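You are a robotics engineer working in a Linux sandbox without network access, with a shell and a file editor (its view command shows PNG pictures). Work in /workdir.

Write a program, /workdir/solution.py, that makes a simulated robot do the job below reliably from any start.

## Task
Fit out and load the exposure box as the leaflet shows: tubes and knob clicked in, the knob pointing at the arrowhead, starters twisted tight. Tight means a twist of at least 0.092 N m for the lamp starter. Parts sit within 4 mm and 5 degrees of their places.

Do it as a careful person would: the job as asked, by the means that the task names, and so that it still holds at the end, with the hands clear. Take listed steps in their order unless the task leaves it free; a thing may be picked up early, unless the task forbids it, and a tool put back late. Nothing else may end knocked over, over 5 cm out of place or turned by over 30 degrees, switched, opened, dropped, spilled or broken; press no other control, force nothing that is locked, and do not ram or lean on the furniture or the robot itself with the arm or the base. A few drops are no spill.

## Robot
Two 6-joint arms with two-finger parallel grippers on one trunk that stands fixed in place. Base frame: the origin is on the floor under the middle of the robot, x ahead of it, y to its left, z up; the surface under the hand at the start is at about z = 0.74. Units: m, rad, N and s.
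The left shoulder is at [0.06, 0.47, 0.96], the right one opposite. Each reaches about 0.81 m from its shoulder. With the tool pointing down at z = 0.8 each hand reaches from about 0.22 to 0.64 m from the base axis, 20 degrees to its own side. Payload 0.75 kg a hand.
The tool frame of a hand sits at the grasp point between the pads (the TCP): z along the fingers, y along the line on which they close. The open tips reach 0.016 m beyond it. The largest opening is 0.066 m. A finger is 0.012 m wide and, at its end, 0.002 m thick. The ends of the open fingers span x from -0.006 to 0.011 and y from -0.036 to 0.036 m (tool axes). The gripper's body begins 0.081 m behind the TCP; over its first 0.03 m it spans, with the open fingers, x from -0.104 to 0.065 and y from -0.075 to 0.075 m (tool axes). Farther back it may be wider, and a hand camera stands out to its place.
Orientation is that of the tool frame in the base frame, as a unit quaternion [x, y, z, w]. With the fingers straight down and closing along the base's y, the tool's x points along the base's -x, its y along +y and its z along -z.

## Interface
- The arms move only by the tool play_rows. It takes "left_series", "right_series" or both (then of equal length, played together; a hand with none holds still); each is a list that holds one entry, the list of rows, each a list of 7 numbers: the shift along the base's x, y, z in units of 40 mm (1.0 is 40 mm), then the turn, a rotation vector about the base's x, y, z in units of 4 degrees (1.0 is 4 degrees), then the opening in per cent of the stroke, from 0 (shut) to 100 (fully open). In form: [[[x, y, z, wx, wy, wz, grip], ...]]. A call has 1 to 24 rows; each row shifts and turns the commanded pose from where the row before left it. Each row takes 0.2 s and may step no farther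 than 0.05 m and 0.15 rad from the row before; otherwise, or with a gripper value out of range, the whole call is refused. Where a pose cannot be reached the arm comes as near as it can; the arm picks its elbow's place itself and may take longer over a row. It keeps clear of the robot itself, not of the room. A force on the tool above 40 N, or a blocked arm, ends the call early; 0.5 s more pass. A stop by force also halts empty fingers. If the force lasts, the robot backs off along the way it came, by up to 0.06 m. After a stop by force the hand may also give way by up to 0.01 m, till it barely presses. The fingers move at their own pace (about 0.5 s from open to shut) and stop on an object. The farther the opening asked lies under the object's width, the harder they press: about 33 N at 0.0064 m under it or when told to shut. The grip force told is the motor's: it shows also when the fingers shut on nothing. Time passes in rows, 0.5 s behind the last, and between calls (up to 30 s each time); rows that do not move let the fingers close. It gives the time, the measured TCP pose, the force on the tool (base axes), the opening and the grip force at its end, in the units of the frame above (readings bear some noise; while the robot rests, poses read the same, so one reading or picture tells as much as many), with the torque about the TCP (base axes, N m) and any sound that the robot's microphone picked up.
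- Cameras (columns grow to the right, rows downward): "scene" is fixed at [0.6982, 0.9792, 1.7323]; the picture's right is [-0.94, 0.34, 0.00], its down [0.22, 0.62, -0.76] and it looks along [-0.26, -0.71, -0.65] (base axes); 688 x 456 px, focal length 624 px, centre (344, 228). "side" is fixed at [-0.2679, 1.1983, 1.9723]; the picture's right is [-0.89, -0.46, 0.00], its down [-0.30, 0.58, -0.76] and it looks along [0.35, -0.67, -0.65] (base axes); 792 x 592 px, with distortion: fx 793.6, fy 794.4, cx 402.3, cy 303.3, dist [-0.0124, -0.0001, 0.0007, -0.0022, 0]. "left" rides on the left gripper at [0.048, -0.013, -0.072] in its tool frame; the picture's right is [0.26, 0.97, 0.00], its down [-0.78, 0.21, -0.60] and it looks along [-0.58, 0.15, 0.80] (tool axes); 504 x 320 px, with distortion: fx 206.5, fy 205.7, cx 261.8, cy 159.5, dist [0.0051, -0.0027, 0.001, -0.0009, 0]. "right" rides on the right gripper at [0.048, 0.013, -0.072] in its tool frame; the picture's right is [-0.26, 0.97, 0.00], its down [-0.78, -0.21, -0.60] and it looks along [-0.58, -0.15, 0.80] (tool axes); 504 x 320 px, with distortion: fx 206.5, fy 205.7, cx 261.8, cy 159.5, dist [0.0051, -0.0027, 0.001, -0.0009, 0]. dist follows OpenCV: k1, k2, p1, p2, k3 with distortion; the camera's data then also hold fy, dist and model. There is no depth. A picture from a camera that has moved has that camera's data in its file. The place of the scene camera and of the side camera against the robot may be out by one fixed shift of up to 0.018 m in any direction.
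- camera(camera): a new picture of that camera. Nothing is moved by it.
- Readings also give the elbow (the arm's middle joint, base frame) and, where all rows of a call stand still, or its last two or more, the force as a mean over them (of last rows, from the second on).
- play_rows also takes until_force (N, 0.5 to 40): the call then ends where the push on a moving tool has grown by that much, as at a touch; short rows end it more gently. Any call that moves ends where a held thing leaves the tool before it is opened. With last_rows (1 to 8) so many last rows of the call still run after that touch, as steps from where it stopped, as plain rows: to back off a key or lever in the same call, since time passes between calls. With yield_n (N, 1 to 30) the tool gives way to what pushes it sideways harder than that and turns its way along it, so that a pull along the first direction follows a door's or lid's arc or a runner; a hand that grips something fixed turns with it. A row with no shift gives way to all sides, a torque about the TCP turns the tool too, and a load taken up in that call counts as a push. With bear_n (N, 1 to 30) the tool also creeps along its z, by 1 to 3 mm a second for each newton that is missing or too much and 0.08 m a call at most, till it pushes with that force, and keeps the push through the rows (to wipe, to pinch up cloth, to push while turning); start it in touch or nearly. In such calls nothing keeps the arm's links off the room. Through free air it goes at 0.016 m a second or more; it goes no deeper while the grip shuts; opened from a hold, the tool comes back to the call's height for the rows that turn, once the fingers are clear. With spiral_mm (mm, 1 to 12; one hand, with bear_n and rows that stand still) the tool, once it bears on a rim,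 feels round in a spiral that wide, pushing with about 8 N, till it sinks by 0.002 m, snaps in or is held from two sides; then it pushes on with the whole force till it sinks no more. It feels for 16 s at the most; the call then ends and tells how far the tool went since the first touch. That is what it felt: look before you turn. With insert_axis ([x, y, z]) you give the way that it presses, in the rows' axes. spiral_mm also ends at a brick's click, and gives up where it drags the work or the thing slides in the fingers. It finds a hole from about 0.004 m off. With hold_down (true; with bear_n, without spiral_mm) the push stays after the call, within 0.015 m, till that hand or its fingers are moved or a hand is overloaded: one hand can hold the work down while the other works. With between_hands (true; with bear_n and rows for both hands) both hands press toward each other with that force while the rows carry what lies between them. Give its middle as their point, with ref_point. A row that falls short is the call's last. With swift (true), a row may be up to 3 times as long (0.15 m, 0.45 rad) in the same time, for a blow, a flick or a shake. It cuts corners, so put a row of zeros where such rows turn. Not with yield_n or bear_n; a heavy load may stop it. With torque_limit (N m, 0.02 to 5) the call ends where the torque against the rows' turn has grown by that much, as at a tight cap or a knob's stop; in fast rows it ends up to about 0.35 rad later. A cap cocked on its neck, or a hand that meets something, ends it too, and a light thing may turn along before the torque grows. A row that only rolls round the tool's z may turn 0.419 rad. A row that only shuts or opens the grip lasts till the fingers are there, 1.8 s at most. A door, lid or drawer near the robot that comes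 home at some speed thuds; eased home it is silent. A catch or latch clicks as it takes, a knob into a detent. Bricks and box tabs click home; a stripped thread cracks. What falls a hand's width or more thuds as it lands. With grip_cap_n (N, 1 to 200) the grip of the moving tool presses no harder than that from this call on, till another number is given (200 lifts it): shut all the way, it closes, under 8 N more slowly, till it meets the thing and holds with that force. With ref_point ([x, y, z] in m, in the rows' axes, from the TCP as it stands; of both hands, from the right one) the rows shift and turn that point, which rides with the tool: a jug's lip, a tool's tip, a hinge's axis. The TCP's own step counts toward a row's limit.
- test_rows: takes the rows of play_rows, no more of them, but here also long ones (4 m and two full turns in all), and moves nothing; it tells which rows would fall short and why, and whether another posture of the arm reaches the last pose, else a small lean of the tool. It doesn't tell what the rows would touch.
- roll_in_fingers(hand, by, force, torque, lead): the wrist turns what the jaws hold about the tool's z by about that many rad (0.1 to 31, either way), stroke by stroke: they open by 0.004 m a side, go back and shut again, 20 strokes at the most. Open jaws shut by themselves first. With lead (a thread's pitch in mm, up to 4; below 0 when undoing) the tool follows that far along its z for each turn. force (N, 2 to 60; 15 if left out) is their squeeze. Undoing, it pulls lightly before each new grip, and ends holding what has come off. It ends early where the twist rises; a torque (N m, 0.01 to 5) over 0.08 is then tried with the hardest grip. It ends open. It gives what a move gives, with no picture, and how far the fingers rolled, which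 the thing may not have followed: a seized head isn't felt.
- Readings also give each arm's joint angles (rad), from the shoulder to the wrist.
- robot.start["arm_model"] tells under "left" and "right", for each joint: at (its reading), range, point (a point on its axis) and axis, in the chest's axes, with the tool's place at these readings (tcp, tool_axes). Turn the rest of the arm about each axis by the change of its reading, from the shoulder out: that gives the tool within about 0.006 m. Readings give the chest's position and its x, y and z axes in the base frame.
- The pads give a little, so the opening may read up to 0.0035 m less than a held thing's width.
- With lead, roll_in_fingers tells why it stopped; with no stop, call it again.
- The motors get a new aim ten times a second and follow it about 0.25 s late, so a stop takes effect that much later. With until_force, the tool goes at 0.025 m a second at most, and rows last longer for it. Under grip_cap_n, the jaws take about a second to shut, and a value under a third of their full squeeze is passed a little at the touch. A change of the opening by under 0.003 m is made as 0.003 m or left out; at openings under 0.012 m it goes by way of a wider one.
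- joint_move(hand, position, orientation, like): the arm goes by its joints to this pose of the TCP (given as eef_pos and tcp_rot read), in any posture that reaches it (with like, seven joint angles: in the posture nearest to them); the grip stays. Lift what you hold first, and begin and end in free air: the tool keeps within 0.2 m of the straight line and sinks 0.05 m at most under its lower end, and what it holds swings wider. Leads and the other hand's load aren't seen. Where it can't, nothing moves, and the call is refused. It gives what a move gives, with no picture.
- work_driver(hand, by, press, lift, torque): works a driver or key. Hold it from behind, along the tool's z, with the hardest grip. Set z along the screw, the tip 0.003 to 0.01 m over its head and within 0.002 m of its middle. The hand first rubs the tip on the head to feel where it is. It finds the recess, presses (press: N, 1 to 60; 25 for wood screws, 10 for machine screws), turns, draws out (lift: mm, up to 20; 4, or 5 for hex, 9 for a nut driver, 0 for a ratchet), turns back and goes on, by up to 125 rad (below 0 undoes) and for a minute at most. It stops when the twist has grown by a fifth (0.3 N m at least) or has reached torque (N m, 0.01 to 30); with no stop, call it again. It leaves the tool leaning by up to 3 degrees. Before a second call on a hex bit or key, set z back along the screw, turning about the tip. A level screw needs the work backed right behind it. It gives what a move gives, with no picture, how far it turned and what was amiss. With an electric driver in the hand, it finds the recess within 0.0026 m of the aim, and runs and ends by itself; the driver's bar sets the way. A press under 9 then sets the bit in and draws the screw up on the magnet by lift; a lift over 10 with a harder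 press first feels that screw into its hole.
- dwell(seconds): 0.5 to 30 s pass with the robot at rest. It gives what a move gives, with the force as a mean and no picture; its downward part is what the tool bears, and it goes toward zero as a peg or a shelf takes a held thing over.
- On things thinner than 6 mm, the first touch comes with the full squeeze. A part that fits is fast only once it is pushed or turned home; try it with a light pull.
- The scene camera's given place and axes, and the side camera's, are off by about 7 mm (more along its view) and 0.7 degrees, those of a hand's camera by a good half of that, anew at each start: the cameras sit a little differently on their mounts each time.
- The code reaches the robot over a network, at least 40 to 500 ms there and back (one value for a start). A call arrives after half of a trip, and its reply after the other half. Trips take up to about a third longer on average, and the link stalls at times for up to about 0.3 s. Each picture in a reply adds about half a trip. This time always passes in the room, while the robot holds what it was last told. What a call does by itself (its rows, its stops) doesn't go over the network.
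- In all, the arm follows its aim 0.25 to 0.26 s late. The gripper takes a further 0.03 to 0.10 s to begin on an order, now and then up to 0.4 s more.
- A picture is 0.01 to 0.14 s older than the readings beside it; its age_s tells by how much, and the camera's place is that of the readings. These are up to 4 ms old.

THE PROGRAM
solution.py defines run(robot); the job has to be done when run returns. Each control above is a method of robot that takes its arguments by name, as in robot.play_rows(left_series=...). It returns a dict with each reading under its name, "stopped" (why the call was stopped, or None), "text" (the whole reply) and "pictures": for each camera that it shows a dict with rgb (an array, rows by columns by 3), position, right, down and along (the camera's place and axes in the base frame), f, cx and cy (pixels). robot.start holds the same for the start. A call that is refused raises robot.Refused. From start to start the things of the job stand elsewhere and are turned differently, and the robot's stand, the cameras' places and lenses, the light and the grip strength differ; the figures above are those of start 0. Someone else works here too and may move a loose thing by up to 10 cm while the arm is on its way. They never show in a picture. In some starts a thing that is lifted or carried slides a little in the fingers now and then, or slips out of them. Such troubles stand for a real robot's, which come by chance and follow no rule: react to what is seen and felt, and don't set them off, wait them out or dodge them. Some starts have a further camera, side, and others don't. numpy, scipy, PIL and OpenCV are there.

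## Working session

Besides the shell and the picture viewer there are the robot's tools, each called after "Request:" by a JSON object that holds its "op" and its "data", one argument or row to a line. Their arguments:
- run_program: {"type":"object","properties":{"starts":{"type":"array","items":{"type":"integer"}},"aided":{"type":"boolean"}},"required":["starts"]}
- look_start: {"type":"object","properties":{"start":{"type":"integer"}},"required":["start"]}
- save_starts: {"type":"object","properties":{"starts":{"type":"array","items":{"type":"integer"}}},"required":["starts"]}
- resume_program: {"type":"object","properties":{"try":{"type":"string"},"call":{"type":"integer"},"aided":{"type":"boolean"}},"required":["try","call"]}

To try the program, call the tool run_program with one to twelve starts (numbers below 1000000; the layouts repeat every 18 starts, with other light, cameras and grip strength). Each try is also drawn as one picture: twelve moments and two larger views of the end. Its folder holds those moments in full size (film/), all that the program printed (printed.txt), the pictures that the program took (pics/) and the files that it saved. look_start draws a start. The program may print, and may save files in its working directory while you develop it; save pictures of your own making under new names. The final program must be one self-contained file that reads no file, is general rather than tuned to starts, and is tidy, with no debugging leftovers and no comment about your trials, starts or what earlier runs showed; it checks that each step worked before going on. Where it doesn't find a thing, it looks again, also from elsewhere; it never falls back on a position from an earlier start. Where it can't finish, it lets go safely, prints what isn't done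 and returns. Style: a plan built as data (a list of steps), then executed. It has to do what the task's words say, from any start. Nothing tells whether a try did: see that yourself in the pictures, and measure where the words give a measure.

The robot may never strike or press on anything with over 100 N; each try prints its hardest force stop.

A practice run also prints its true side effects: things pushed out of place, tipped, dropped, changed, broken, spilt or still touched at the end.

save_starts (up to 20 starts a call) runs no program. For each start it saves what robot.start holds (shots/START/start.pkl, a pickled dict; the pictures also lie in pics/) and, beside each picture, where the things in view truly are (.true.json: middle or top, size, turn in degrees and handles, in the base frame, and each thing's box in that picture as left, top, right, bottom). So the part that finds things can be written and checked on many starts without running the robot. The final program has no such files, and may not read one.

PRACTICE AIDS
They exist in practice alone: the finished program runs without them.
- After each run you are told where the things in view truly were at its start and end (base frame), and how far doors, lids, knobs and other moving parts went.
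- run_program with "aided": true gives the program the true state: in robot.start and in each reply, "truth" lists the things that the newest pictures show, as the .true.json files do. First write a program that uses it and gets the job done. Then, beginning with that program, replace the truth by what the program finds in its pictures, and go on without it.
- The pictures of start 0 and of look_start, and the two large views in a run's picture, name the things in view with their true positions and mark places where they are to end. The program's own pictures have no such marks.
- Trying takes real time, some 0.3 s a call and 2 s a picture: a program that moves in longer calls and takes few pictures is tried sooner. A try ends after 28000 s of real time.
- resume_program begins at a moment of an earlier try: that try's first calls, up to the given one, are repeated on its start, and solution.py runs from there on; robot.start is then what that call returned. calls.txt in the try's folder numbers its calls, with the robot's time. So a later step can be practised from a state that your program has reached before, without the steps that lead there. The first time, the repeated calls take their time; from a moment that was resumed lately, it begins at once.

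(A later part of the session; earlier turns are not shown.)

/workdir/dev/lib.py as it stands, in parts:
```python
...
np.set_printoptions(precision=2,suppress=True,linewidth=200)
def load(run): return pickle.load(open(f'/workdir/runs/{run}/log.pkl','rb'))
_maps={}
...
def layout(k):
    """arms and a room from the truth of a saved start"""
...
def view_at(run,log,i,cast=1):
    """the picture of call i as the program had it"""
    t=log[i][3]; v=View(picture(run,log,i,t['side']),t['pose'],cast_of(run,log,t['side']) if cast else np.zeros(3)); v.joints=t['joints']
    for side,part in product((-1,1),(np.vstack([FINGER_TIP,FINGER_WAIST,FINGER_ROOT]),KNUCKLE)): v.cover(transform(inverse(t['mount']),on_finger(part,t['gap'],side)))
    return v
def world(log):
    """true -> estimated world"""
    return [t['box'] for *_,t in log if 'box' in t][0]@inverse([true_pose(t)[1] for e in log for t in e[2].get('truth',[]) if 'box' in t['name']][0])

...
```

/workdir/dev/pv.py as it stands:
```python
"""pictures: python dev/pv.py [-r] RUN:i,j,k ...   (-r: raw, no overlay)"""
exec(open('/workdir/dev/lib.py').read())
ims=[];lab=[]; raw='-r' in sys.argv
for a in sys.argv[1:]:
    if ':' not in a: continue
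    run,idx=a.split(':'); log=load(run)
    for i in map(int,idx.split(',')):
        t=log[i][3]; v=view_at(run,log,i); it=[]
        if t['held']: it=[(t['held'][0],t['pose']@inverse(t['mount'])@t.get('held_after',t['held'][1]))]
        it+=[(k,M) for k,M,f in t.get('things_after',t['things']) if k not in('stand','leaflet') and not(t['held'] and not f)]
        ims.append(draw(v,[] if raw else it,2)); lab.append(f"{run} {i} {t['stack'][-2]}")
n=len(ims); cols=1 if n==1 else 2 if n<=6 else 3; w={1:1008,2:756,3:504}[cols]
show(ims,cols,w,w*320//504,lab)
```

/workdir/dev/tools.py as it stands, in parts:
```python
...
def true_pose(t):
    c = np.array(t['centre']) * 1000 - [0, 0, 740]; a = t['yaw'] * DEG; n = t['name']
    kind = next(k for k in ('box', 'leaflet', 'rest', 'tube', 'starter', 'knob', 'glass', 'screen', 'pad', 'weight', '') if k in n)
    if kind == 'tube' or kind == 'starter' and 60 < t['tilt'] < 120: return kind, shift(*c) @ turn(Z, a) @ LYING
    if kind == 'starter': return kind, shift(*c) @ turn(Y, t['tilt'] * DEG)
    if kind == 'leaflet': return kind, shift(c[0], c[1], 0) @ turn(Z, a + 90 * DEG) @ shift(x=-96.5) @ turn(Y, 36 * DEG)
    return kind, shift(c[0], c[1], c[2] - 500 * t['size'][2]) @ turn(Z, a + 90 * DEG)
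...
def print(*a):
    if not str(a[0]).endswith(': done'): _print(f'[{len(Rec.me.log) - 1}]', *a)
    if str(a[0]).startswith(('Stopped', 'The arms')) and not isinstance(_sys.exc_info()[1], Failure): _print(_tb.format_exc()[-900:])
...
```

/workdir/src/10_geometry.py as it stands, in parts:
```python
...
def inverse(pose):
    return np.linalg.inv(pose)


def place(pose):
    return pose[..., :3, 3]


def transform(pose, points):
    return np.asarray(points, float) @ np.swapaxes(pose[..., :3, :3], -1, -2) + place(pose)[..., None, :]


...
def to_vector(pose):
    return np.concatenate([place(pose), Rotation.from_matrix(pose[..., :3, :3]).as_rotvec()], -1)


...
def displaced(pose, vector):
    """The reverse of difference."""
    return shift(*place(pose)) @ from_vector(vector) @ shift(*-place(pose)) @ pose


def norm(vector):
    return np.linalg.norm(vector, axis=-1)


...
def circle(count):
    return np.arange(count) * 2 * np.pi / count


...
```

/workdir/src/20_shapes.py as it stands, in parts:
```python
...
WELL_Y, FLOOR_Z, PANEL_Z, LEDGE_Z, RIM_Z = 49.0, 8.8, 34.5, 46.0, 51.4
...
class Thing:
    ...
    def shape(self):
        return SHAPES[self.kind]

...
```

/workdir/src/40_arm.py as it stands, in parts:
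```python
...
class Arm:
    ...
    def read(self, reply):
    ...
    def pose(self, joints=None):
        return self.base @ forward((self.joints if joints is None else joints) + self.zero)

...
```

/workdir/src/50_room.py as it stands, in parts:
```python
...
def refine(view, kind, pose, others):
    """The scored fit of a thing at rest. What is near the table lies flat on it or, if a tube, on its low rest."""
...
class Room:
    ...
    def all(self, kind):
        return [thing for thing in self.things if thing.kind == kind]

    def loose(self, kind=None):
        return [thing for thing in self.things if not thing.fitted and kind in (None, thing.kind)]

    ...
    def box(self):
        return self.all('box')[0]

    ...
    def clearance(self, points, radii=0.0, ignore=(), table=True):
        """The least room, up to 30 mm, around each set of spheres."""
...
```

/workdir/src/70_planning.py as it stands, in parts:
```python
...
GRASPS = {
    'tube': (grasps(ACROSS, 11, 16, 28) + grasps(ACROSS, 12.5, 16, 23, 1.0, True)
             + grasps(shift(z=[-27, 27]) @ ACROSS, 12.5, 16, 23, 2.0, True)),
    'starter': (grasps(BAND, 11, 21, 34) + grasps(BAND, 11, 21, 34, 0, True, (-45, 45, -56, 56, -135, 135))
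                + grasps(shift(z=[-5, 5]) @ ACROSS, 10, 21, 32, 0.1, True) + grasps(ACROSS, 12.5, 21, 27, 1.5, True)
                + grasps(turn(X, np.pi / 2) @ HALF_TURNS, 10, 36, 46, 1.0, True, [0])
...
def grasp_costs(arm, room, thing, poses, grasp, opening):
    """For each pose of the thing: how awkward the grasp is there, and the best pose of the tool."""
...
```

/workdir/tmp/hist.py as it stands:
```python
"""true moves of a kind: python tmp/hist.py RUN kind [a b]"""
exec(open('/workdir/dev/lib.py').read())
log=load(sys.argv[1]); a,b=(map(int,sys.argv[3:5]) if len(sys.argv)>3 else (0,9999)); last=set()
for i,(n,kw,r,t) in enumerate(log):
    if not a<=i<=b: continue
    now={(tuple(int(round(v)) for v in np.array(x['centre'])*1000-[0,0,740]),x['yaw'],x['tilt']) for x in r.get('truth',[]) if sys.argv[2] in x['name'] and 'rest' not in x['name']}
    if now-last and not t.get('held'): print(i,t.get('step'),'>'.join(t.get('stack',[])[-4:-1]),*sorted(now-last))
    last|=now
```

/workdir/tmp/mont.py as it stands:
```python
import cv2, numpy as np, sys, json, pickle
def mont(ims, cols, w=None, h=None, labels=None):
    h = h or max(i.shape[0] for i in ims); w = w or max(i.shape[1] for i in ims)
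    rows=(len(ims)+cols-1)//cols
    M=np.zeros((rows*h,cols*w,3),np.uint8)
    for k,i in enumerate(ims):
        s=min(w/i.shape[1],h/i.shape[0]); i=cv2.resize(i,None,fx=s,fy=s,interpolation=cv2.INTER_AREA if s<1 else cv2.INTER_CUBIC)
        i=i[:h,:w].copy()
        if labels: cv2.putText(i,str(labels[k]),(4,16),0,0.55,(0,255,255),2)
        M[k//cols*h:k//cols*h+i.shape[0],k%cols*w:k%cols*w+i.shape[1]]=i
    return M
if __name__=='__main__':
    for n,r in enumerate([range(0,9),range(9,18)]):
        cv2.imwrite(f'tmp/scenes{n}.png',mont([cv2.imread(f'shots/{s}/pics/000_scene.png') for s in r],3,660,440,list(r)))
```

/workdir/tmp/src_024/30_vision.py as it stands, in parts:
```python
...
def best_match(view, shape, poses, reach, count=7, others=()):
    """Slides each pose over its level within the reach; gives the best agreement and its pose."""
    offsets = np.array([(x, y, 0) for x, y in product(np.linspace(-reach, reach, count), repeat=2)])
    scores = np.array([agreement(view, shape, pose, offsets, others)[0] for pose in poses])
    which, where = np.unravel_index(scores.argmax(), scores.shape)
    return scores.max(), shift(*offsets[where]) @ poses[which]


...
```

View /workdir/tmp/a.png

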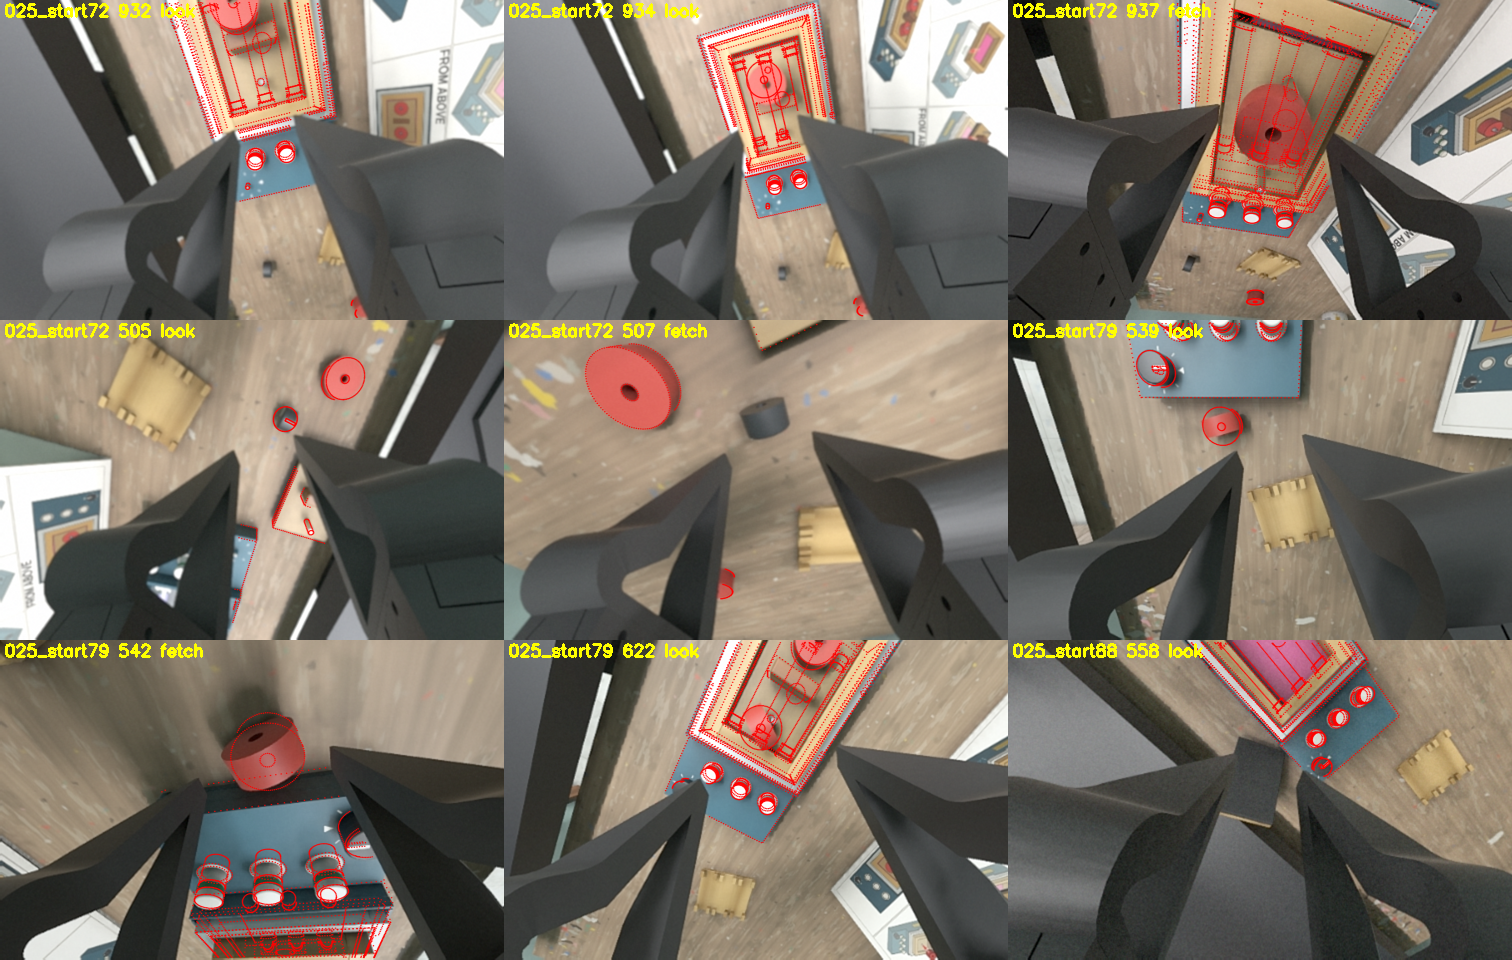

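```bash
cd /workdir && python dev/tr.py 025_start84 488 523 | cut -c1-230; python dev/tr.py 025_start74 498 529 | cut -c1-230; python tmp/hist.py 025_start84 screen 480 530;  python tmp/hist.py 025_start74 screen 480 540
```

```text
488 l lower_into>travel (400.6,272.5,121.3) err(-0.1,-0.6,1.8) DROP [411. 326. 104.]
489 l lower_into>travel>grip (401.4,272.4,121.8)
490 l lower_into>travel>grip (401.7,272.2,122.0) SETBACK the screen slipped from the fingers
491 l clear_hands>grip (401.7,272.2,122.0) F(-5,3,1) g30.0
492 l clear_hands>glide (402.2,271.5,163.3) err(0.4,-0.8,1.3) F(0,-0,-7) g30.0
493 l travel>travel (454.0,121.0,252.0) err(-1.9,-0.4,4.4)
494 l take_stock>look box 442.8 95.9
495 l travel>travel (424.9,350.2,252.7) err(1.5,0.8,-4.2)
496 l take_stock>look leg ('left', 7, 18, 0, ([414., 335.,  -0.]), ([443., 145.,  51.]), True)
497 l travel>travel (421.1,391.0,81.8) err(0.4,1.3,-1.2)
498 l fetch leg ('left', 7, 18, 0, ([426., 336.,   0.]), ([443., 145.,  51.]), True)
499 l travel>travel (432.8,390.5,82.1) err(0.9,-0.2,-1.1)
500 l fetch leg ('left', 7, 18, 0, ([437., 336.,   0.]), ([443., 145.,  51.]), True)
501 l travel>travel (443.3,389.6,83.8) err(0.5,-0.3,0.4)
502 l fetch
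503 l close_on>glide (450.9,389.7,57.3) err(0.9,0.1,0.1) F(-8,1,4) g32.8
504 l close_on>glide (449.1,389.8,32.7) err(-0.9,0.3,-0.5) F(1,-1,4) g32.8
505 l fetch>close_on>grip (449.1,389.8,32.7) F(-5,2,6) g17.2
506 l lift_out>glide (447.7,390.0,57.3) err(-1.4,0.1,-0.4) F(0,-0,-9) g17.2 held(442.5,335.6,25.0) true(411.8,337.1,25.0) 0 yaw87/87
507 l travel>travel (497.7,140.8,122.4) err(-0.2,-1.4,3.9)
508 l lower_into>glide (496.8,142.9,104.0) err(-1.1,0.7,1.4) F(-2,0,4) g17.2 held(442.4,145.9,71.3) true(442.4,174.0,68.0) 3 yaw-1/-1
509 l lower_into>look_in_hand seen(1.8,0.3,0.1) inhand(-0.8,0.2,2.6)(-0.0,-0.4,-0.8) est-true(0.1,-28.9,0.7) tilt3.0
510 l settle>nudge (497.6,143.5,102.8) err(-1.3,0.9,-1.1) F(-0,0,-1) g17.2 held(443.5,145.9,67.3) true(443.4,175.0,68.0) 3 yaw-1/-0
511 l settle>nudge (498.5,142.3,102.8) err(-0.4,-0.3,-0.0) F(2,-2,0) g17.2 held(444.6,145.0,67.1) true(444.4,174.0,68.0) 3 yaw-1/-1
512 l sinks_in>glide (500.2,141.5,99.2) err(0.8,-0.8,5.0) F(-10,7,3) g17.2 held(446.3,144.1,63.5) true(445.4,173.0,64.0) 0 yaw-1/-1
513 l sinks_in>glide (498.8,142.5,93.9) err(-1.4,1.0,-5.3) push9 F(1,-0,4) g17.2 held(444.7,145.3,58.5) true(444.4,174.0,61.0) 3 yaw-1/-1
514 l sinks_in>glide (500.2,140.9,90.4) err(0.8,-1.4,3.2) F(-14,11,4) g17.2 held(446.2,143.5,54.9) true(445.4,173.0,59.0) 5 yaw-0/-0
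515 l centre_in>glide (501.0,139.9,91.9) err(0.7,-1.0,-0.6) F(12,-10,-6) g17.2 held(447.0,142.1,56.2) true(446.4,172.0,61.0) 5 yaw-0/-0
516 l settle>glide (499.6,140.9,92.4) err(0.2,-1.4,1.0) F(14,-11,-4) g17.2 held(445.4,143.3,57.1) true(445.4,173.0,61.0) 5 yaw-0/-0
517 l settle>nudge (499.4,141.6,91.8) err(-0.0,-0.7,-0.6) F(3,-3,-3) g17.2 held(445.2,144.5,56.5) true(445.4,174.0,61.0) 5 yaw-1/-1
518 l settle>nudge (499.1,142.5,91.8) err(-0.3,0.2,0.0) F(-2,2,-3) g17.2 held(444.9,145.3,56.6) true(444.4,174.0,61.0) 5 yaw-0/-0
519 l centre_in>let_go>grip (499.3,142.8,92.4) F(-3,2,-2) g26.4 held(445.1,145.7,57.2) true(445.4,175.0,59.0) 5 yaw-0/-0
520 l let_go>glide (500.0,143.9,141.0) err(0.7,1.1,-1.4) F(0,-0,-6) g26.4
521 l travel>travel (440.0,121.0,201.0) err(-0.1,1.4,-1.5)
522 l look seen(1.1,1.0,-0.5) misfit 0.6 -0.6 5.7 | 0.2 0.0 -1.6 SETBACK the screen is 5.8 mm and 1.6 degrees off
523 l clear_hands>grip (440.3,120.7,203.1) F(6,-7,-2) g36.4
498 l lower_into>travel>grip (423.1,195.8,123.2) SETBACK the screen slipped from the fingers
499 l clear_hands>grip (422.9,195.8,122.3) F(-2,2,3) g30.0
500 l clear_hands>glide (422.2,195.5,162.6) err(-0.7,-0.3,0.4) F(0,0,-7) g30.0
501 l travel>travel (486.9,79.7,250.6) err(-2.4,0.2,4.1)
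502 l take_stock>look box 483.6 54.5
503 l travel>travel (451.0,269.5,254.8) err(0.4,0.4,-1.6)
504 l take_stock>look leg ('left', 7, 18, 0, ([464., 285.,  -0.]), ([483., 103.,  51.]), True)
505 l travel>travel (466.7,340.7,79.8) err(2.0,0.9,-3.2)
506 l fetch leg ('left', 7, 18, 0, ([477., 285.,  -1.]), ([483., 103.,  51.]), True)
507 l travel>travel (478.4,339.8,82.3) err(1.5,-0.2,0.6)
508 l fetch
509 l close_on>glide (477.0,341.4,54.9) err(-1.9,1.3,-1.4) F(-6,1,3) g33.0
510 l settle>nudge (478.9,339.7,54.9) err(0.1,-0.5,0.0) F(-3,0,-1) g33.0
511 l close_on>glide (477.6,341.0,31.5) err(-1.2,0.8,-0.8) F(-2,1,5) g33.0
512 l fetch>close_on>grip (478.1,341.0,31.5) F(-2,1,4) g17.4
513 l lift_out>glide (478.4,339.9,54.9) err(0.3,-1.1,-1.6) F(0,1,-9) g17.4 held(478.9,285.4,22.7) true(463.9,284.4,23.0) 0 yaw-87/93
514 l travel>travel (428.1,102.7,122.9) err(-0.5,-2.6,4.6)
515 l lower_into>glide (427.2,105.4,101.9) err(-1.5,0.2,-0.4) F(1,-1,3) g17.4 held(481.7,103.4,69.7) true(481.4,89.6,70.0) 0 yaw1/-180
516 l lower_into>look_in_hand seen(0.0,-0.0,-0.0) inhand(0.4,-0.1,0.7)(-0.1,-0.1,0.1) est-true(0.4,13.4,-1.0) tilt0.0
517 l settle>nudge (428.7,105.8,101.9) err(0.4,0.2,0.0) F(-1,2,-2) g17.4 held(483.5,103.5,69.4) true(483.3,90.6,70.0) 0 yaw1/-180
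518 l sinks_in>glide (429.6,105.8,93.8) err(1.0,0.2,1.9) F(-1,1,4) g17.4 held(484.4,103.5,61.2) true(484.3,90.7,62.0) 2 yaw1/-180
519 l sinks_in>glide (429.8,105.5,89.1) err(1.3,-0.0,4.2) F(-2,3,10) g17.4 held(484.6,103.2,56.5) true(484.4,89.7,58.0) 4 yaw-0/-180
520 l centre_in>glide (431.2,105.6,91.5) err(1.4,0.1,0.5) F(-1,0,-8) g17.4 held(486.1,103.3,59.0) true(486.4,89.7,60.0) 5 yaw1/-180
521 l settle>nudge (430.1,105.9,92.1) err(1.2,0.2,0.6) F(-4,4,-3) g17.4 held(484.6,103.5,59.0) true(484.3,90.7,60.0) 5 yaw1/-180
522 l settle>nudge (430.1,105.9,92.1) err(1.2,0.1,-0.0) F(6,-5,-1) g17.4 held(484.6,103.5,59.0) true(484.3,90.7,60.0) 5 yaw1/-180
523 l settle>nudge (428.1,106.4,92.1) err(-0.8,0.7,0.0) F(-5,6,-3) g17.4 held(482.3,104.3,58.4) true(482.3,90.6,59.0) 5 yaw1/-179
524 l settle>nudge (428.6,106.0,92.1) err(-0.3,0.2,0.0) F(-2,2,-1) g17.4 held(482.8,103.8,58.5) true(483.3,90.6,60.0) 5 yaw1/-179
525 l centre_in>let_go>grip (429.4,105.2,92.1) F(-0,-1,-0) g26.4 held(483.8,102.8,58.8) true(482.4,89.6,58.0) 4 yaw1/-179
526 l let_go>glide (430.2,104.4,142.4) err(0.8,-0.8,0.3) F(2,-3,-6) g26.4
527 l travel>travel (473.6,129.3,202.7) err(-1.4,2.5,-0.7)
528 l look seen(-0.1,0.6,0.1) misfit -1.5 -1.0 7.4 | -1.0 0.7 1.1 SETBACK the screen is 7.6 mm and 1.6 degrees off
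529 l clear_hands>grip (474.4,129.4,203.3) F(11,-11,-0) g36.4
480 glass persist>carry_out>look ((363, 429, 14), 68.0, 0)
505 screen fetch>close_on>grip ((406, 341, 14), -3.0, 0)
494 screen fetch>close_on>grip ((368, 373, 14), -78.0, 0)
512 screen fetch>close_on>grip ((467, 281, 14), -178.0, 0)
540 screen fetch>close_on>grip ((484, 85, 72), -90.0, 4)
```

```bash
cd /workdir && python dev/pv.py 025_start84:496,498,502,509 025_start74:506,516 2>&1 | tail -3
```

```text
(no output)
```

View /workdir/tmp/a.png

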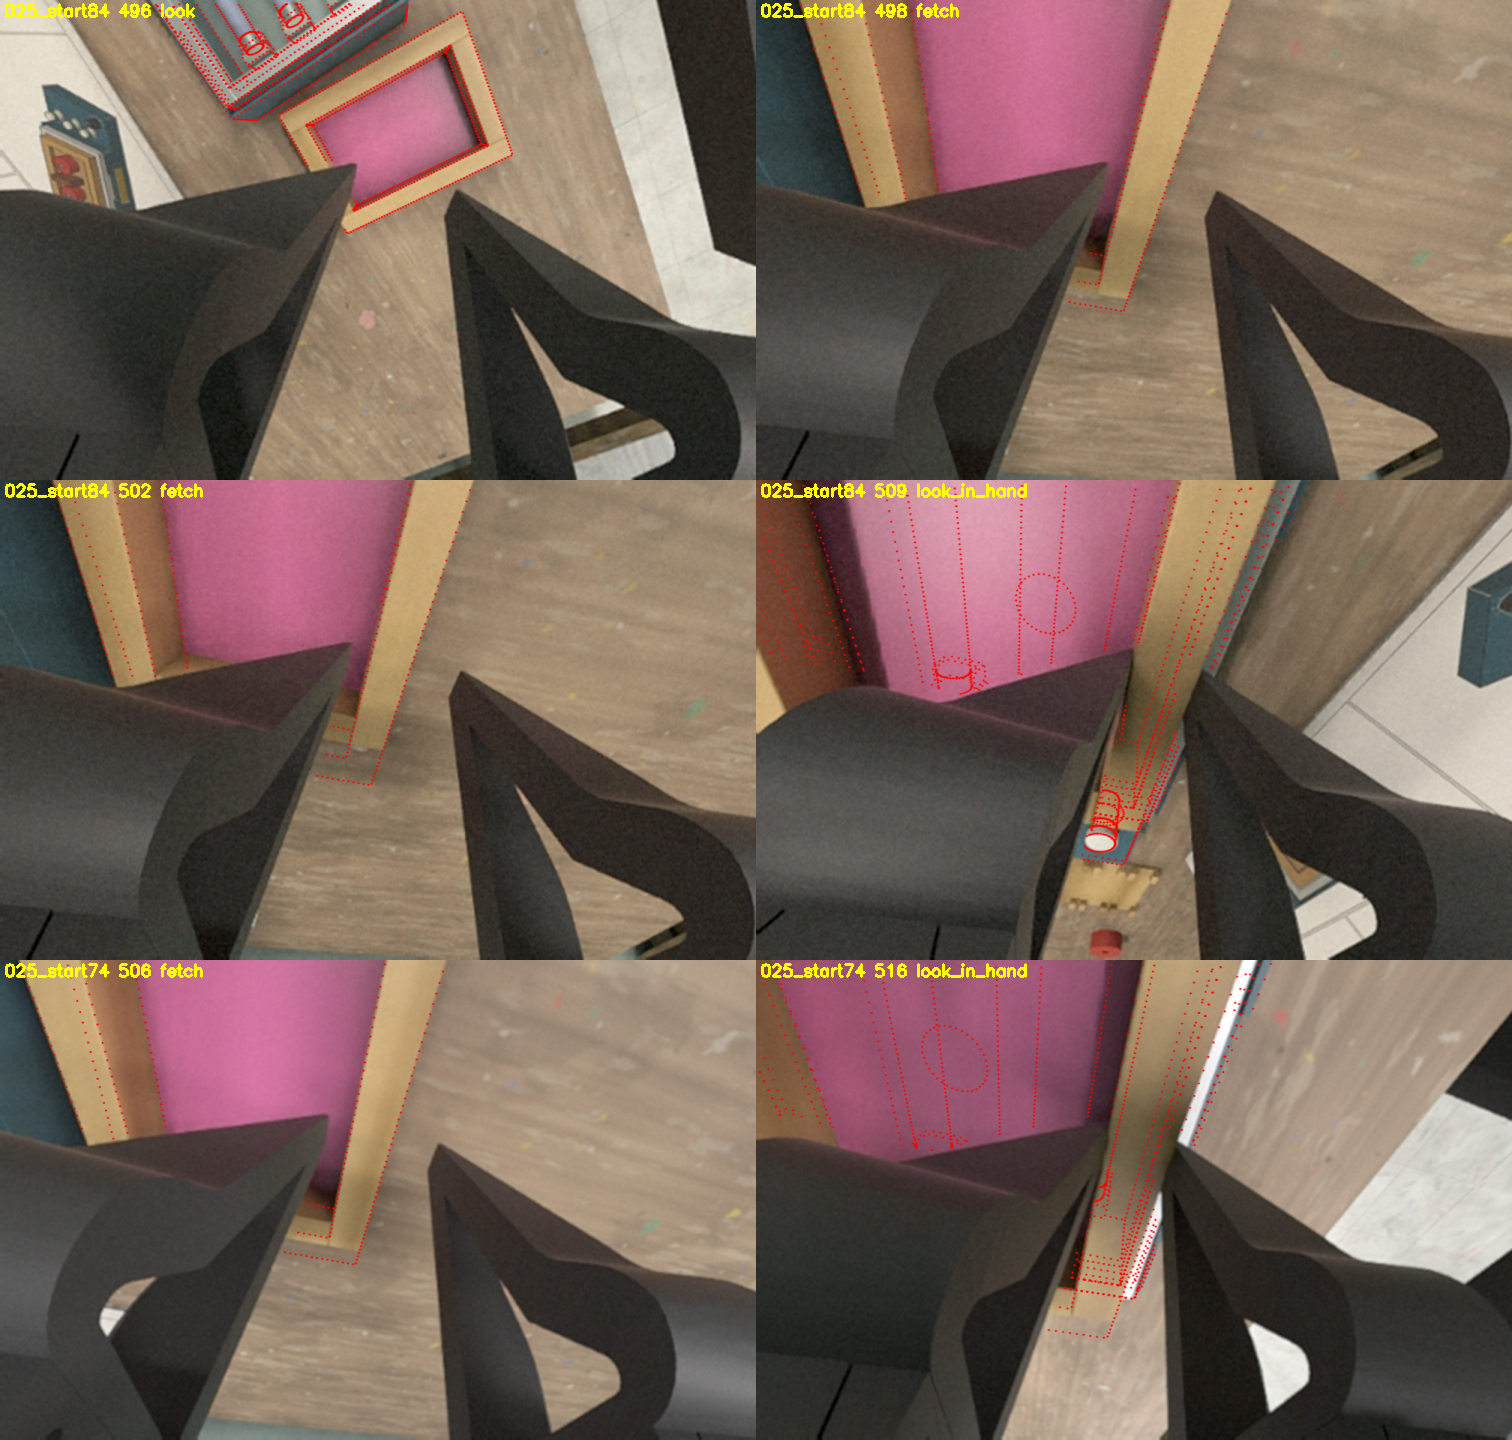

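```bash
cd /workdir && cat tmp/t91.py | head -40; cat > tmp/t100.py <<'E'
# true in-hand slides during travel (aided logs): change of true pose relative to the tool between consecutive held calls
exec(open('/workdir/dev/lib.py').read())
for run in sys.argv[1:]:
    log=load(run); W=world(log); prev=None; out=[]; picks=0
    for i,(n,kw,r,t) in enumerate(log):
        if n!='play_rows' or 'pose' not in t: continue
        if not t.get('held'): prev=None; continue
        P=t['pose']@t['held'][1]; T=[W@M for k,M in map(true_pose,r.get('truth',[])) if k==t['held'][0]]
        if not T: continue
        M=min(T,key=lambda M:norm(place(M)-place(P)))
        if norm(place(M)-place(P))>30: continue
        rel=place(inverse(t['pose'])@M)
        if prev is not None and norm(rel-prev)>3 and t['stack'][-3] in('travel',) : out.append(f"{i}:{t['held'][0]}{np.round(rel-prev)}")
        prev=rel
    print(run,*out)
E
python tmp/t100.py 020_start53 024_start68 025_start84 024_start55 025_start74 025_start79 025_start88 025_start72
```

```text
# per run: in-hand corrections, est-true, pecks, elbow margins
exec(open('/workdir/dev/lib.py').read())
np.set_printoptions(precision=1)
for run in sys.argv[1:]:
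    log=load(run); W=world(log); o=[]; pecks={}; elb=[]
    for i,(n,kw,r,t) in enumerate(log):
        if 'held_after' in t:
            k=t['held'][0]; d=difference(t['held_after'],t['held'][1]); P=t['pose']@inverse(t['mount'])@t['held_after']; T=[W@M for kk,M in map(true_pose,r['truth']) if kk==k]
            e=place(P)-place(min(T,key=lambda M:norm(place(M)-place(P)))) if T else np.zeros(3)
            if norm(d[:3])>3.5 or norm(e)>4.5: o.append(f'{i}:{k[:4]} d{d[:3]} e{e}')
            if 'lower_into' in t['stack']: pecks[t['step']]=pecks.get(t['step'],0)+1
        if n=='play_rows' and 'joints' in t and ('settle' in t['stack'] or 'sinks_in' in t['stack']) and t['joints'][2]<.5: elb.append((t['step'],round(t['joints'][2],2)))
    print(run,'pecks',list(pecks.values()),'elbow',{s:min(b for a,b in elb if a==s) for s,_ in elb}); print('   ',*o)
020_start53 315:glass[ 1. -0. 13.] 436:screen[ 2. -0.  3.] 539:weight[ 2. -2. -0.]
024_start68 478:weight[3. 0. 1.]
025_start84 488:screen[0. 0. 6.] 558:pad[-1. -0. 28.] 575:pad[-1.  1.  7.]
024_start55 300:glass[-2. -2.  3.] 326:screen[2. 3. 1.]
025_start74 243:starter[-1.  1. 28.] 496:screen[ 2. -3. 10.]
025_start79 201:starter[-12.  -3.  28.] 310:knob[ 4. 13. 19.] 311:knob[ -3. -14.   9.]
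025_start88
025_start72 373:starter[-2.  2.  1.] 423:starter[-0.  0. 24.] 455:starter[-1.  3.  0.] 824:screen[-4. -3. -1.] 890:pad[ 9. -0. -1.] 927:weight[-8. -1. 27.] 947:weight[ 1.  3. -2.] 1024:weight[ 2.  2. -2.] 1143:weight[-0. -1.  7.] 1566:weight[-0. -2.  2.]
```

```bash
cd /workdir && cat > tmp/t101.py <<'E'
# screen / pad true offsets from the well, by step
exec(open('/workdir/dev/lib.py').read())
for run in sorted(r for p in sys.argv[1:] for r in os.listdir('/workdir/runs') if r.startswith(p)):
    try: log=load(run)
    except Exception: continue
    B=None; out=[]; last={}
    for i,(n,kw,r,t) in enumerate(log):
        for x in r.get('truth',[]):
            k,M=true_pose(x)
            if k=='box': B=M
            if k in('screen','pad') and B is not None and not(t.get('held') and t['held'][0]==k) and n=='camera':
                v=to_vector(inverse(B)@M); p=(round(v[0]),round(v[1]-WELL_Y))
                if abs(p[0])<12 and abs(p[1])<12 and v[2]<56 and last.get(k)!=p: last[k]=p; out.append(f"{i}{t['step'][0]}{t['step'][-1]}:{k[:3]}{p}".replace(' ',''))
        if 'misfit' in t and t['thing'][0] in('screen','pad'): out.append(f"<{t['misfit'][0]:.1f},{t['misfit'][1]:.1f}>")
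    print(run,*out)
E
python tmp/t101.py 020 024 025
```

```text
020_start38 424sn:scr(1,-1) <-0.4,-0.4> 456pd:scr(0,-1) 476pd:scr(-1,-2) 483pd:scr(1,0) 489pd:scr(2,-2) 500pd:scr(1,-2) 506pd:scr(0,0) 512pd:scr(0,-1) 519pd:scr(0,-2) 531pd:scr(1,-3) 538pd:scr(2,-2) 544pd:scr(2,-3) 550pd:scr(2,-1) 555pd:scr(3,-2) 564pd:scr(-1,-1) 572pd:scr(2,-2) 578pd:scr(1,-4) 602pd:scr(0,-2) 616pd:scr(-4,0) 626pd:scr(1,-2) 632pd:scr(2,-3) 637pd:scr(1,-3) 647pd:scr(1,-1) 655pd:scr(-3,1) 659pd:scr(-2,1) 669pd:scr(-2,0) 687pd:scr(-3,1) 705pd:scr(3,1) 711pd:scr(3,0) 729pd:scr(3,-1) 758pd:scr(2,-1) 758pd:pad(1,-1) <-1.0,0.1> 786w1:scr(1,-1) 786w1:pad(0,0) 823w2:scr(2,-2) 823w2:pad(0,-1)
020_start49 744sn:scr(0,2) <-0.3,2.0> 784pd:pad(-1,2) <-1.0,0.6> 804w1:scr(0,1) 804w1:pad(0,2) 849w2:scr(0,2)
020_start53 452sn:scr(0,1) <-0.3,1.0> 474pd:scr(0,2) 474pd:pad(0,1) <-2.0,-1.9> 490pd:scr(0,1) 505pd:pad(1,2) <1.0,1.3> 531w1:pad(1,3) 551w2:pad(0,3) 562w2:scr(-1,1)
024_start55 338sn:scr(0,1) <0.5,1.3> 362pd:scr(1,1) 362pd:pad(-1,1) <-1.9,-0.3> 405w2:scr(1,0) 405w2:pad(0,0)
024_start58 418sn:scr(0,-1) <-1.4,-1.2> 460pd:scr(-1,-1) 460pd:pad(-1,-2) <-0.8,-0.9> 539w2:scr(-2,-2) 539w2:pad(-3,-4) 553w2:scr(-1,-1) 553w2:pad(-1,-2)
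024_start59 404sn:scr(1,1) <-0.4,1.3> 440pd:pad(1,1) <0.0,-0.1> 478w1:pad(2,-1) 500w2:pad(2,0)
024_start63 374sn:scr(0,0) <-1.0,-0.2> 398pd:pad(-2,-2) <-2.0,-1.5> 428pd:pad(-1,1) <-0.9,0.8>
024_start64 426sn:scr(1,-1) <1.2,-1.7> 467pd:pad(0,-1) <-1.1,0.2> 487w1:pad(0,-2) 508w2:scr(1,0) 508w2:pad(1,0)
024_start68 431sn:scr(0,0) <0.0,-0.3> 470pd:scr(1,0) 470pd:pad(0,-1) <-0.6,-0.3> 567w2:scr(0,0) 567w2:pad(0,0)
025_start72 841sn:scr(0,0) <-0.3,-0.3> 902pd:scr(1,3) 918pd:scr(2,2) 918pd:pad(1,-1) <-1.0,-1.6> 949w1:pad(1,0) 956w1:pad(2,-1) 991w1:scr(3,1) 991w1:pad(3,-1) 1001w1:scr(-3,-2) 1001w1:pad(-3,-5) 1034w1:scr(-3,-3) 1057w1:scr(-3,-2) 1057w1:pad(-3,-4) 1063w1:scr(-3,-3) 1063w1:pad(-2,-4) 1072w1:scr(-3,-2) 1087w1:scr(-3,-3) 1092w1:scr(-3,-2) 1102w1:scr(-3,-3) 1102w1:pad(-2,-5) 1114w1:pad(-2,-4) 1121w1:pad(-2,-5) 1126w1:pad(-2,-4) 1188w1:pad(-2,-5) 1204w1:pad(-2,-4) 1214w1:pad(-2,-5) 1230w1:pad(-2,-4) 1279w1:pad(-1,-4) 1285w1:pad(-2,-5) 1337w1:pad(-1,-4) 1343w1:pad(-2,-4) 1374w1:pad(-1,-4) 1393w1:pad(-2,-4) 1403w1:pad(-1,-4) 1418w1:pad(-1,-5) 1423w1:pad(-1,-4) 1601w2:scr(-3,-2) 1601w2:pad(0,-2)
025_start74 <-1.5,-1.0> 559sn:scr(1,1) <0.0,0.9> 606pd:scr(2,1) 606pd:pad(2,1) <-0.1,0.8> 643w1:pad(1,1) 683w2:scr(1,1)
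025_start78 548sn:scr(-1,2) <-0.4,1.1> 601pd:scr(0,2) 601pd:pad(1,0) <1.1,-0.2> 621w1:pad(0,0) 658w2:scr(0,3) 658w2:pad(0,2)
025_start79 426sn:scr(0,0) <0.0,0.5> 468pd:scr(0,-2) 468pd:pad(1,-1) <0.6,0.9> 488w1:pad(1,0) 505w1:scr(0,-1) 505w1:pad(0,1) 510w1:pad(1,1) 519w1:scr(1,-3) 519w1:pad(2,-3) 618w2:scr(2,-1) 618w2:pad(3,0) 634w2:scr(3,1) 634w2:pad(6,1) 645w2:pad(5,1)
025_start84 <0.6,-0.6> <-0.3,1.0> <-1.1,1.1> 796w2:scr(-2,-1) 796w2:pad(0,-1)
025_start88 543sn:scr(1,2) <-0.3,1.4> 656pd:scr(1,3)
```

```bash
cd /workdir && cat > tmp/t102.py <<'E'
# share of moved things that no grasp takes
exec(open('/workdir/dev/lib.py').read())
import collections
rng=np.random.default_rng(0); tot=collections.Counter(); bad=collections.defaultdict(list)
for k in range(18):
    arms,room=layout(k); room.things+=[Thing('stand',np.eye(4),True)] if not room.all('stand') else []
    for th in room.loose():
        if th.kind not in GRASPS: continue
        P=[]
        for a in circle(12):
            d=rng.uniform(60,100); M=displaced(th.pose,[d*np.cos(a),d*np.sin(a),0,0,0,rng.uniform(-1,1)*(3 if th.kind in('starter','knob') else .5)])
            pts=transform(M,th.shape.points[::5])
            if room.clearance(pts[None],0,[th],table=False)[0]>5 and pts[:,0].min()>room.box.pose[0,3]-190: P.append(M)
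        if not P: continue
        P=np.array(P); best=np.full(len(P),np.inf)
        for arm,g in sorted(product(arms,GRASPS[th.kind]),key=lambda h:h[1].cost):
            todo=~np.isfinite(best)|(best>12)
            if not todo.any(): break
            best[todo]=np.minimum(best[todo],grasp_costs(arm,room,th,P[todo],g,g.opening)[0])
        tot[th.kind]+=len(P)
        for M,b in zip(P,best):
            if b>12: bad[th.kind].append(int(min(norm(place(M)[:2]-place(a.base)[:2]) for a in arms)))
for k in tot: print(k,tot[k],len(bad[k]),sorted(bad[k]))
E
time python tmp/t102.py
```

```text
glass 143 5 [667, 686, 701, 709, 721]
screen 63 0 []
weight 241 2 [717, 732]
tube 347 21 [619, 637, 667, 687, 688, 688, 692, 702, 709, 711, 714, 721, 724, 726, 727, 735, 736, 745, 748, 754, 760]
starter 253 8 [528, 648, 663, 692, 693, 700, 723, 726]
knob 137 0 []
pad 15 0 []
real	0m7.749s
user	0m7.841s
sys	0m0.060s
```

```bash
cd /workdir && cat > tmp/t103.py <<'E'
# screen hover scores
exec(open('/workdir/dev/lib.py').read())
for run,i in(('025_start84',498),('025_start84',500),('025_start74',506),('025_start74',508)):
    log=load(run); v=view_at(run,log,i); T=[Thing(*x) for x in log[i][3]['things']]; th=[t for t in T if t.kind=='screen'][0]; o=[t for t in T if t is not th]
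    for p in(th.pose,best_match(v,th.shape,[th.pose],12,13,o)[1]):
        r=refine(v,'screen',p,o); print(run,i,place(p),place(r[0]),round(r[1],3),round(r[2],2))
E
python tmp/t103.py; cat tmp/t93.py; cat tmp/mkviews.py
```

```text
025_start84 498 [414.26 335.43  -0.03] [414.88 337.06   0.24] 0.588 0.29
025_start84 498 [426.26 335.43  -0.03] [425.55 336.42   0.24] 0.61 0.33
025_start84 500 [425.55 336.42   0.24] [426.01 336.23   0.43] 0.59 0.29
025_start84 500 [437.55 336.42   0.24] [436.64 335.59   0.43] 0.607 0.33
025_start74 506 [464.24 285.25  -0.05] [464.89 284.71  -1.17] 0.644 0.27
025_start74 506 [476.24 285.25  -0.05] [476.62 285.29  -1.18] 0.656 0.3
025_start74 508 [476.62 285.29  -1.18] [478.61 285.51  -0.67] 0.698 0.29
025_start74 508 [484.62 285.29  -1.18] [486.55 285.9   -0.65] 0.65 0.31
# hover views: the present recheck from the logged prior; error against the truth
exec(open('/workdir/dev/lib.py').read())
if os.path.exists('/workdir/tmp/over.py'): exec(open('/workdir/tmp/over.py').read())
np.set_printoptions(precision=1)
for k in sys.argv[1].split(','):
    E=[]; gone=0
    for d,v in stored(k,'hover'):
        room=Room(); room.things=[Thing(*x) for x in d['things']]; c=room.loose(k)
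        if not c: continue
        t=min(c,key=lambda t:norm(place(t.pose)-place(d['true'])))
        if norm(place(t.pose)-place(d['true']))>12: continue
        e0=place(t.pose)-place(d['true']); room.recheck(v,t,True)
        if t not in room.things: gone+=1; print('   gone',d['run'],d['i'],e0); continue
        e=(place(t.pose)-place(d['true']))@d['tool'][:3,:3]; E.append(e)
        if norm(e[:2])>3 or abs(e[2])>4: print('  ',d['run'],d['i'],'prior',e0@d['tool'][:3,:3],'->',e)
    E=np.array(E); print(k,len(E),'gone',gone,'med',np.median(E,0),'sd',E.std(0))
# collect pictures: hover / in-hand / check views for each kind, with truth (light: file names only)
exec(open('/workdir/dev/lib.py').read())
out=[]
for run in sys.argv[1:]:
    log=load(run); cnt={}
    try: W=world(log)
    except IndexError: continue
    for i,(n,kw,r,t) in enumerate(log):
        if n=='play_rows' and 'lift_out' in t.get('stack',[]) and 'close_on' in t['stack'] and t.get('held'): cnt=dict(anchor=t['held'][1],n=0)
        if n!='camera' or t['step']=='survey': continue
        st=t['stack']; k=t['held'][0] if t['held'] else t['step'].split()[0]
        what='hand' if 'held_after' in t else 'check' if 'misfit' in st else 'hover' if st[-2]=='fetch' else 'stock' if 'take_stock' in st else None
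        if what is None or k not in SHAPES: continue
        T=t['pose']@inverse(t['mount'])
        if what=='hand':
            if 'anchor' not in cnt: continue
            cnt['n']+=1
            if cnt['n']>3: continue
        c=[(W@true_pose(x)[1],x['tilt']) for x in r['truth'] if true_pose(x)[0]==k]
        if not c: continue
        M,tilt=min(c,key=lambda M:norm(place(M[0])-place(T))); picture(run,log,i,t['side'])
        out.append(dict(run=run,i=i,kind=k,what=what,pic=r['pictures'][t['side']],file=_maps[run][i,t['side']],pose=t['pose'],cast=t['cast'],mount=t['mount'],gap=t['gap'],tool=T,true=M,tilt=tilt,
             prior=T@cnt['anchor'] if what=='hand' else None,n=cnt.get('n'),things=t['things'],after=t.get('things_after'),step=t['step'],where=st[-3],goal=t.get('goal')))
pickle.dump(out,open('/workdir/tmp/views.pkl','wb')); from collections import Counter; print(Counter((o['kind'],o['what']) for o in out))
```

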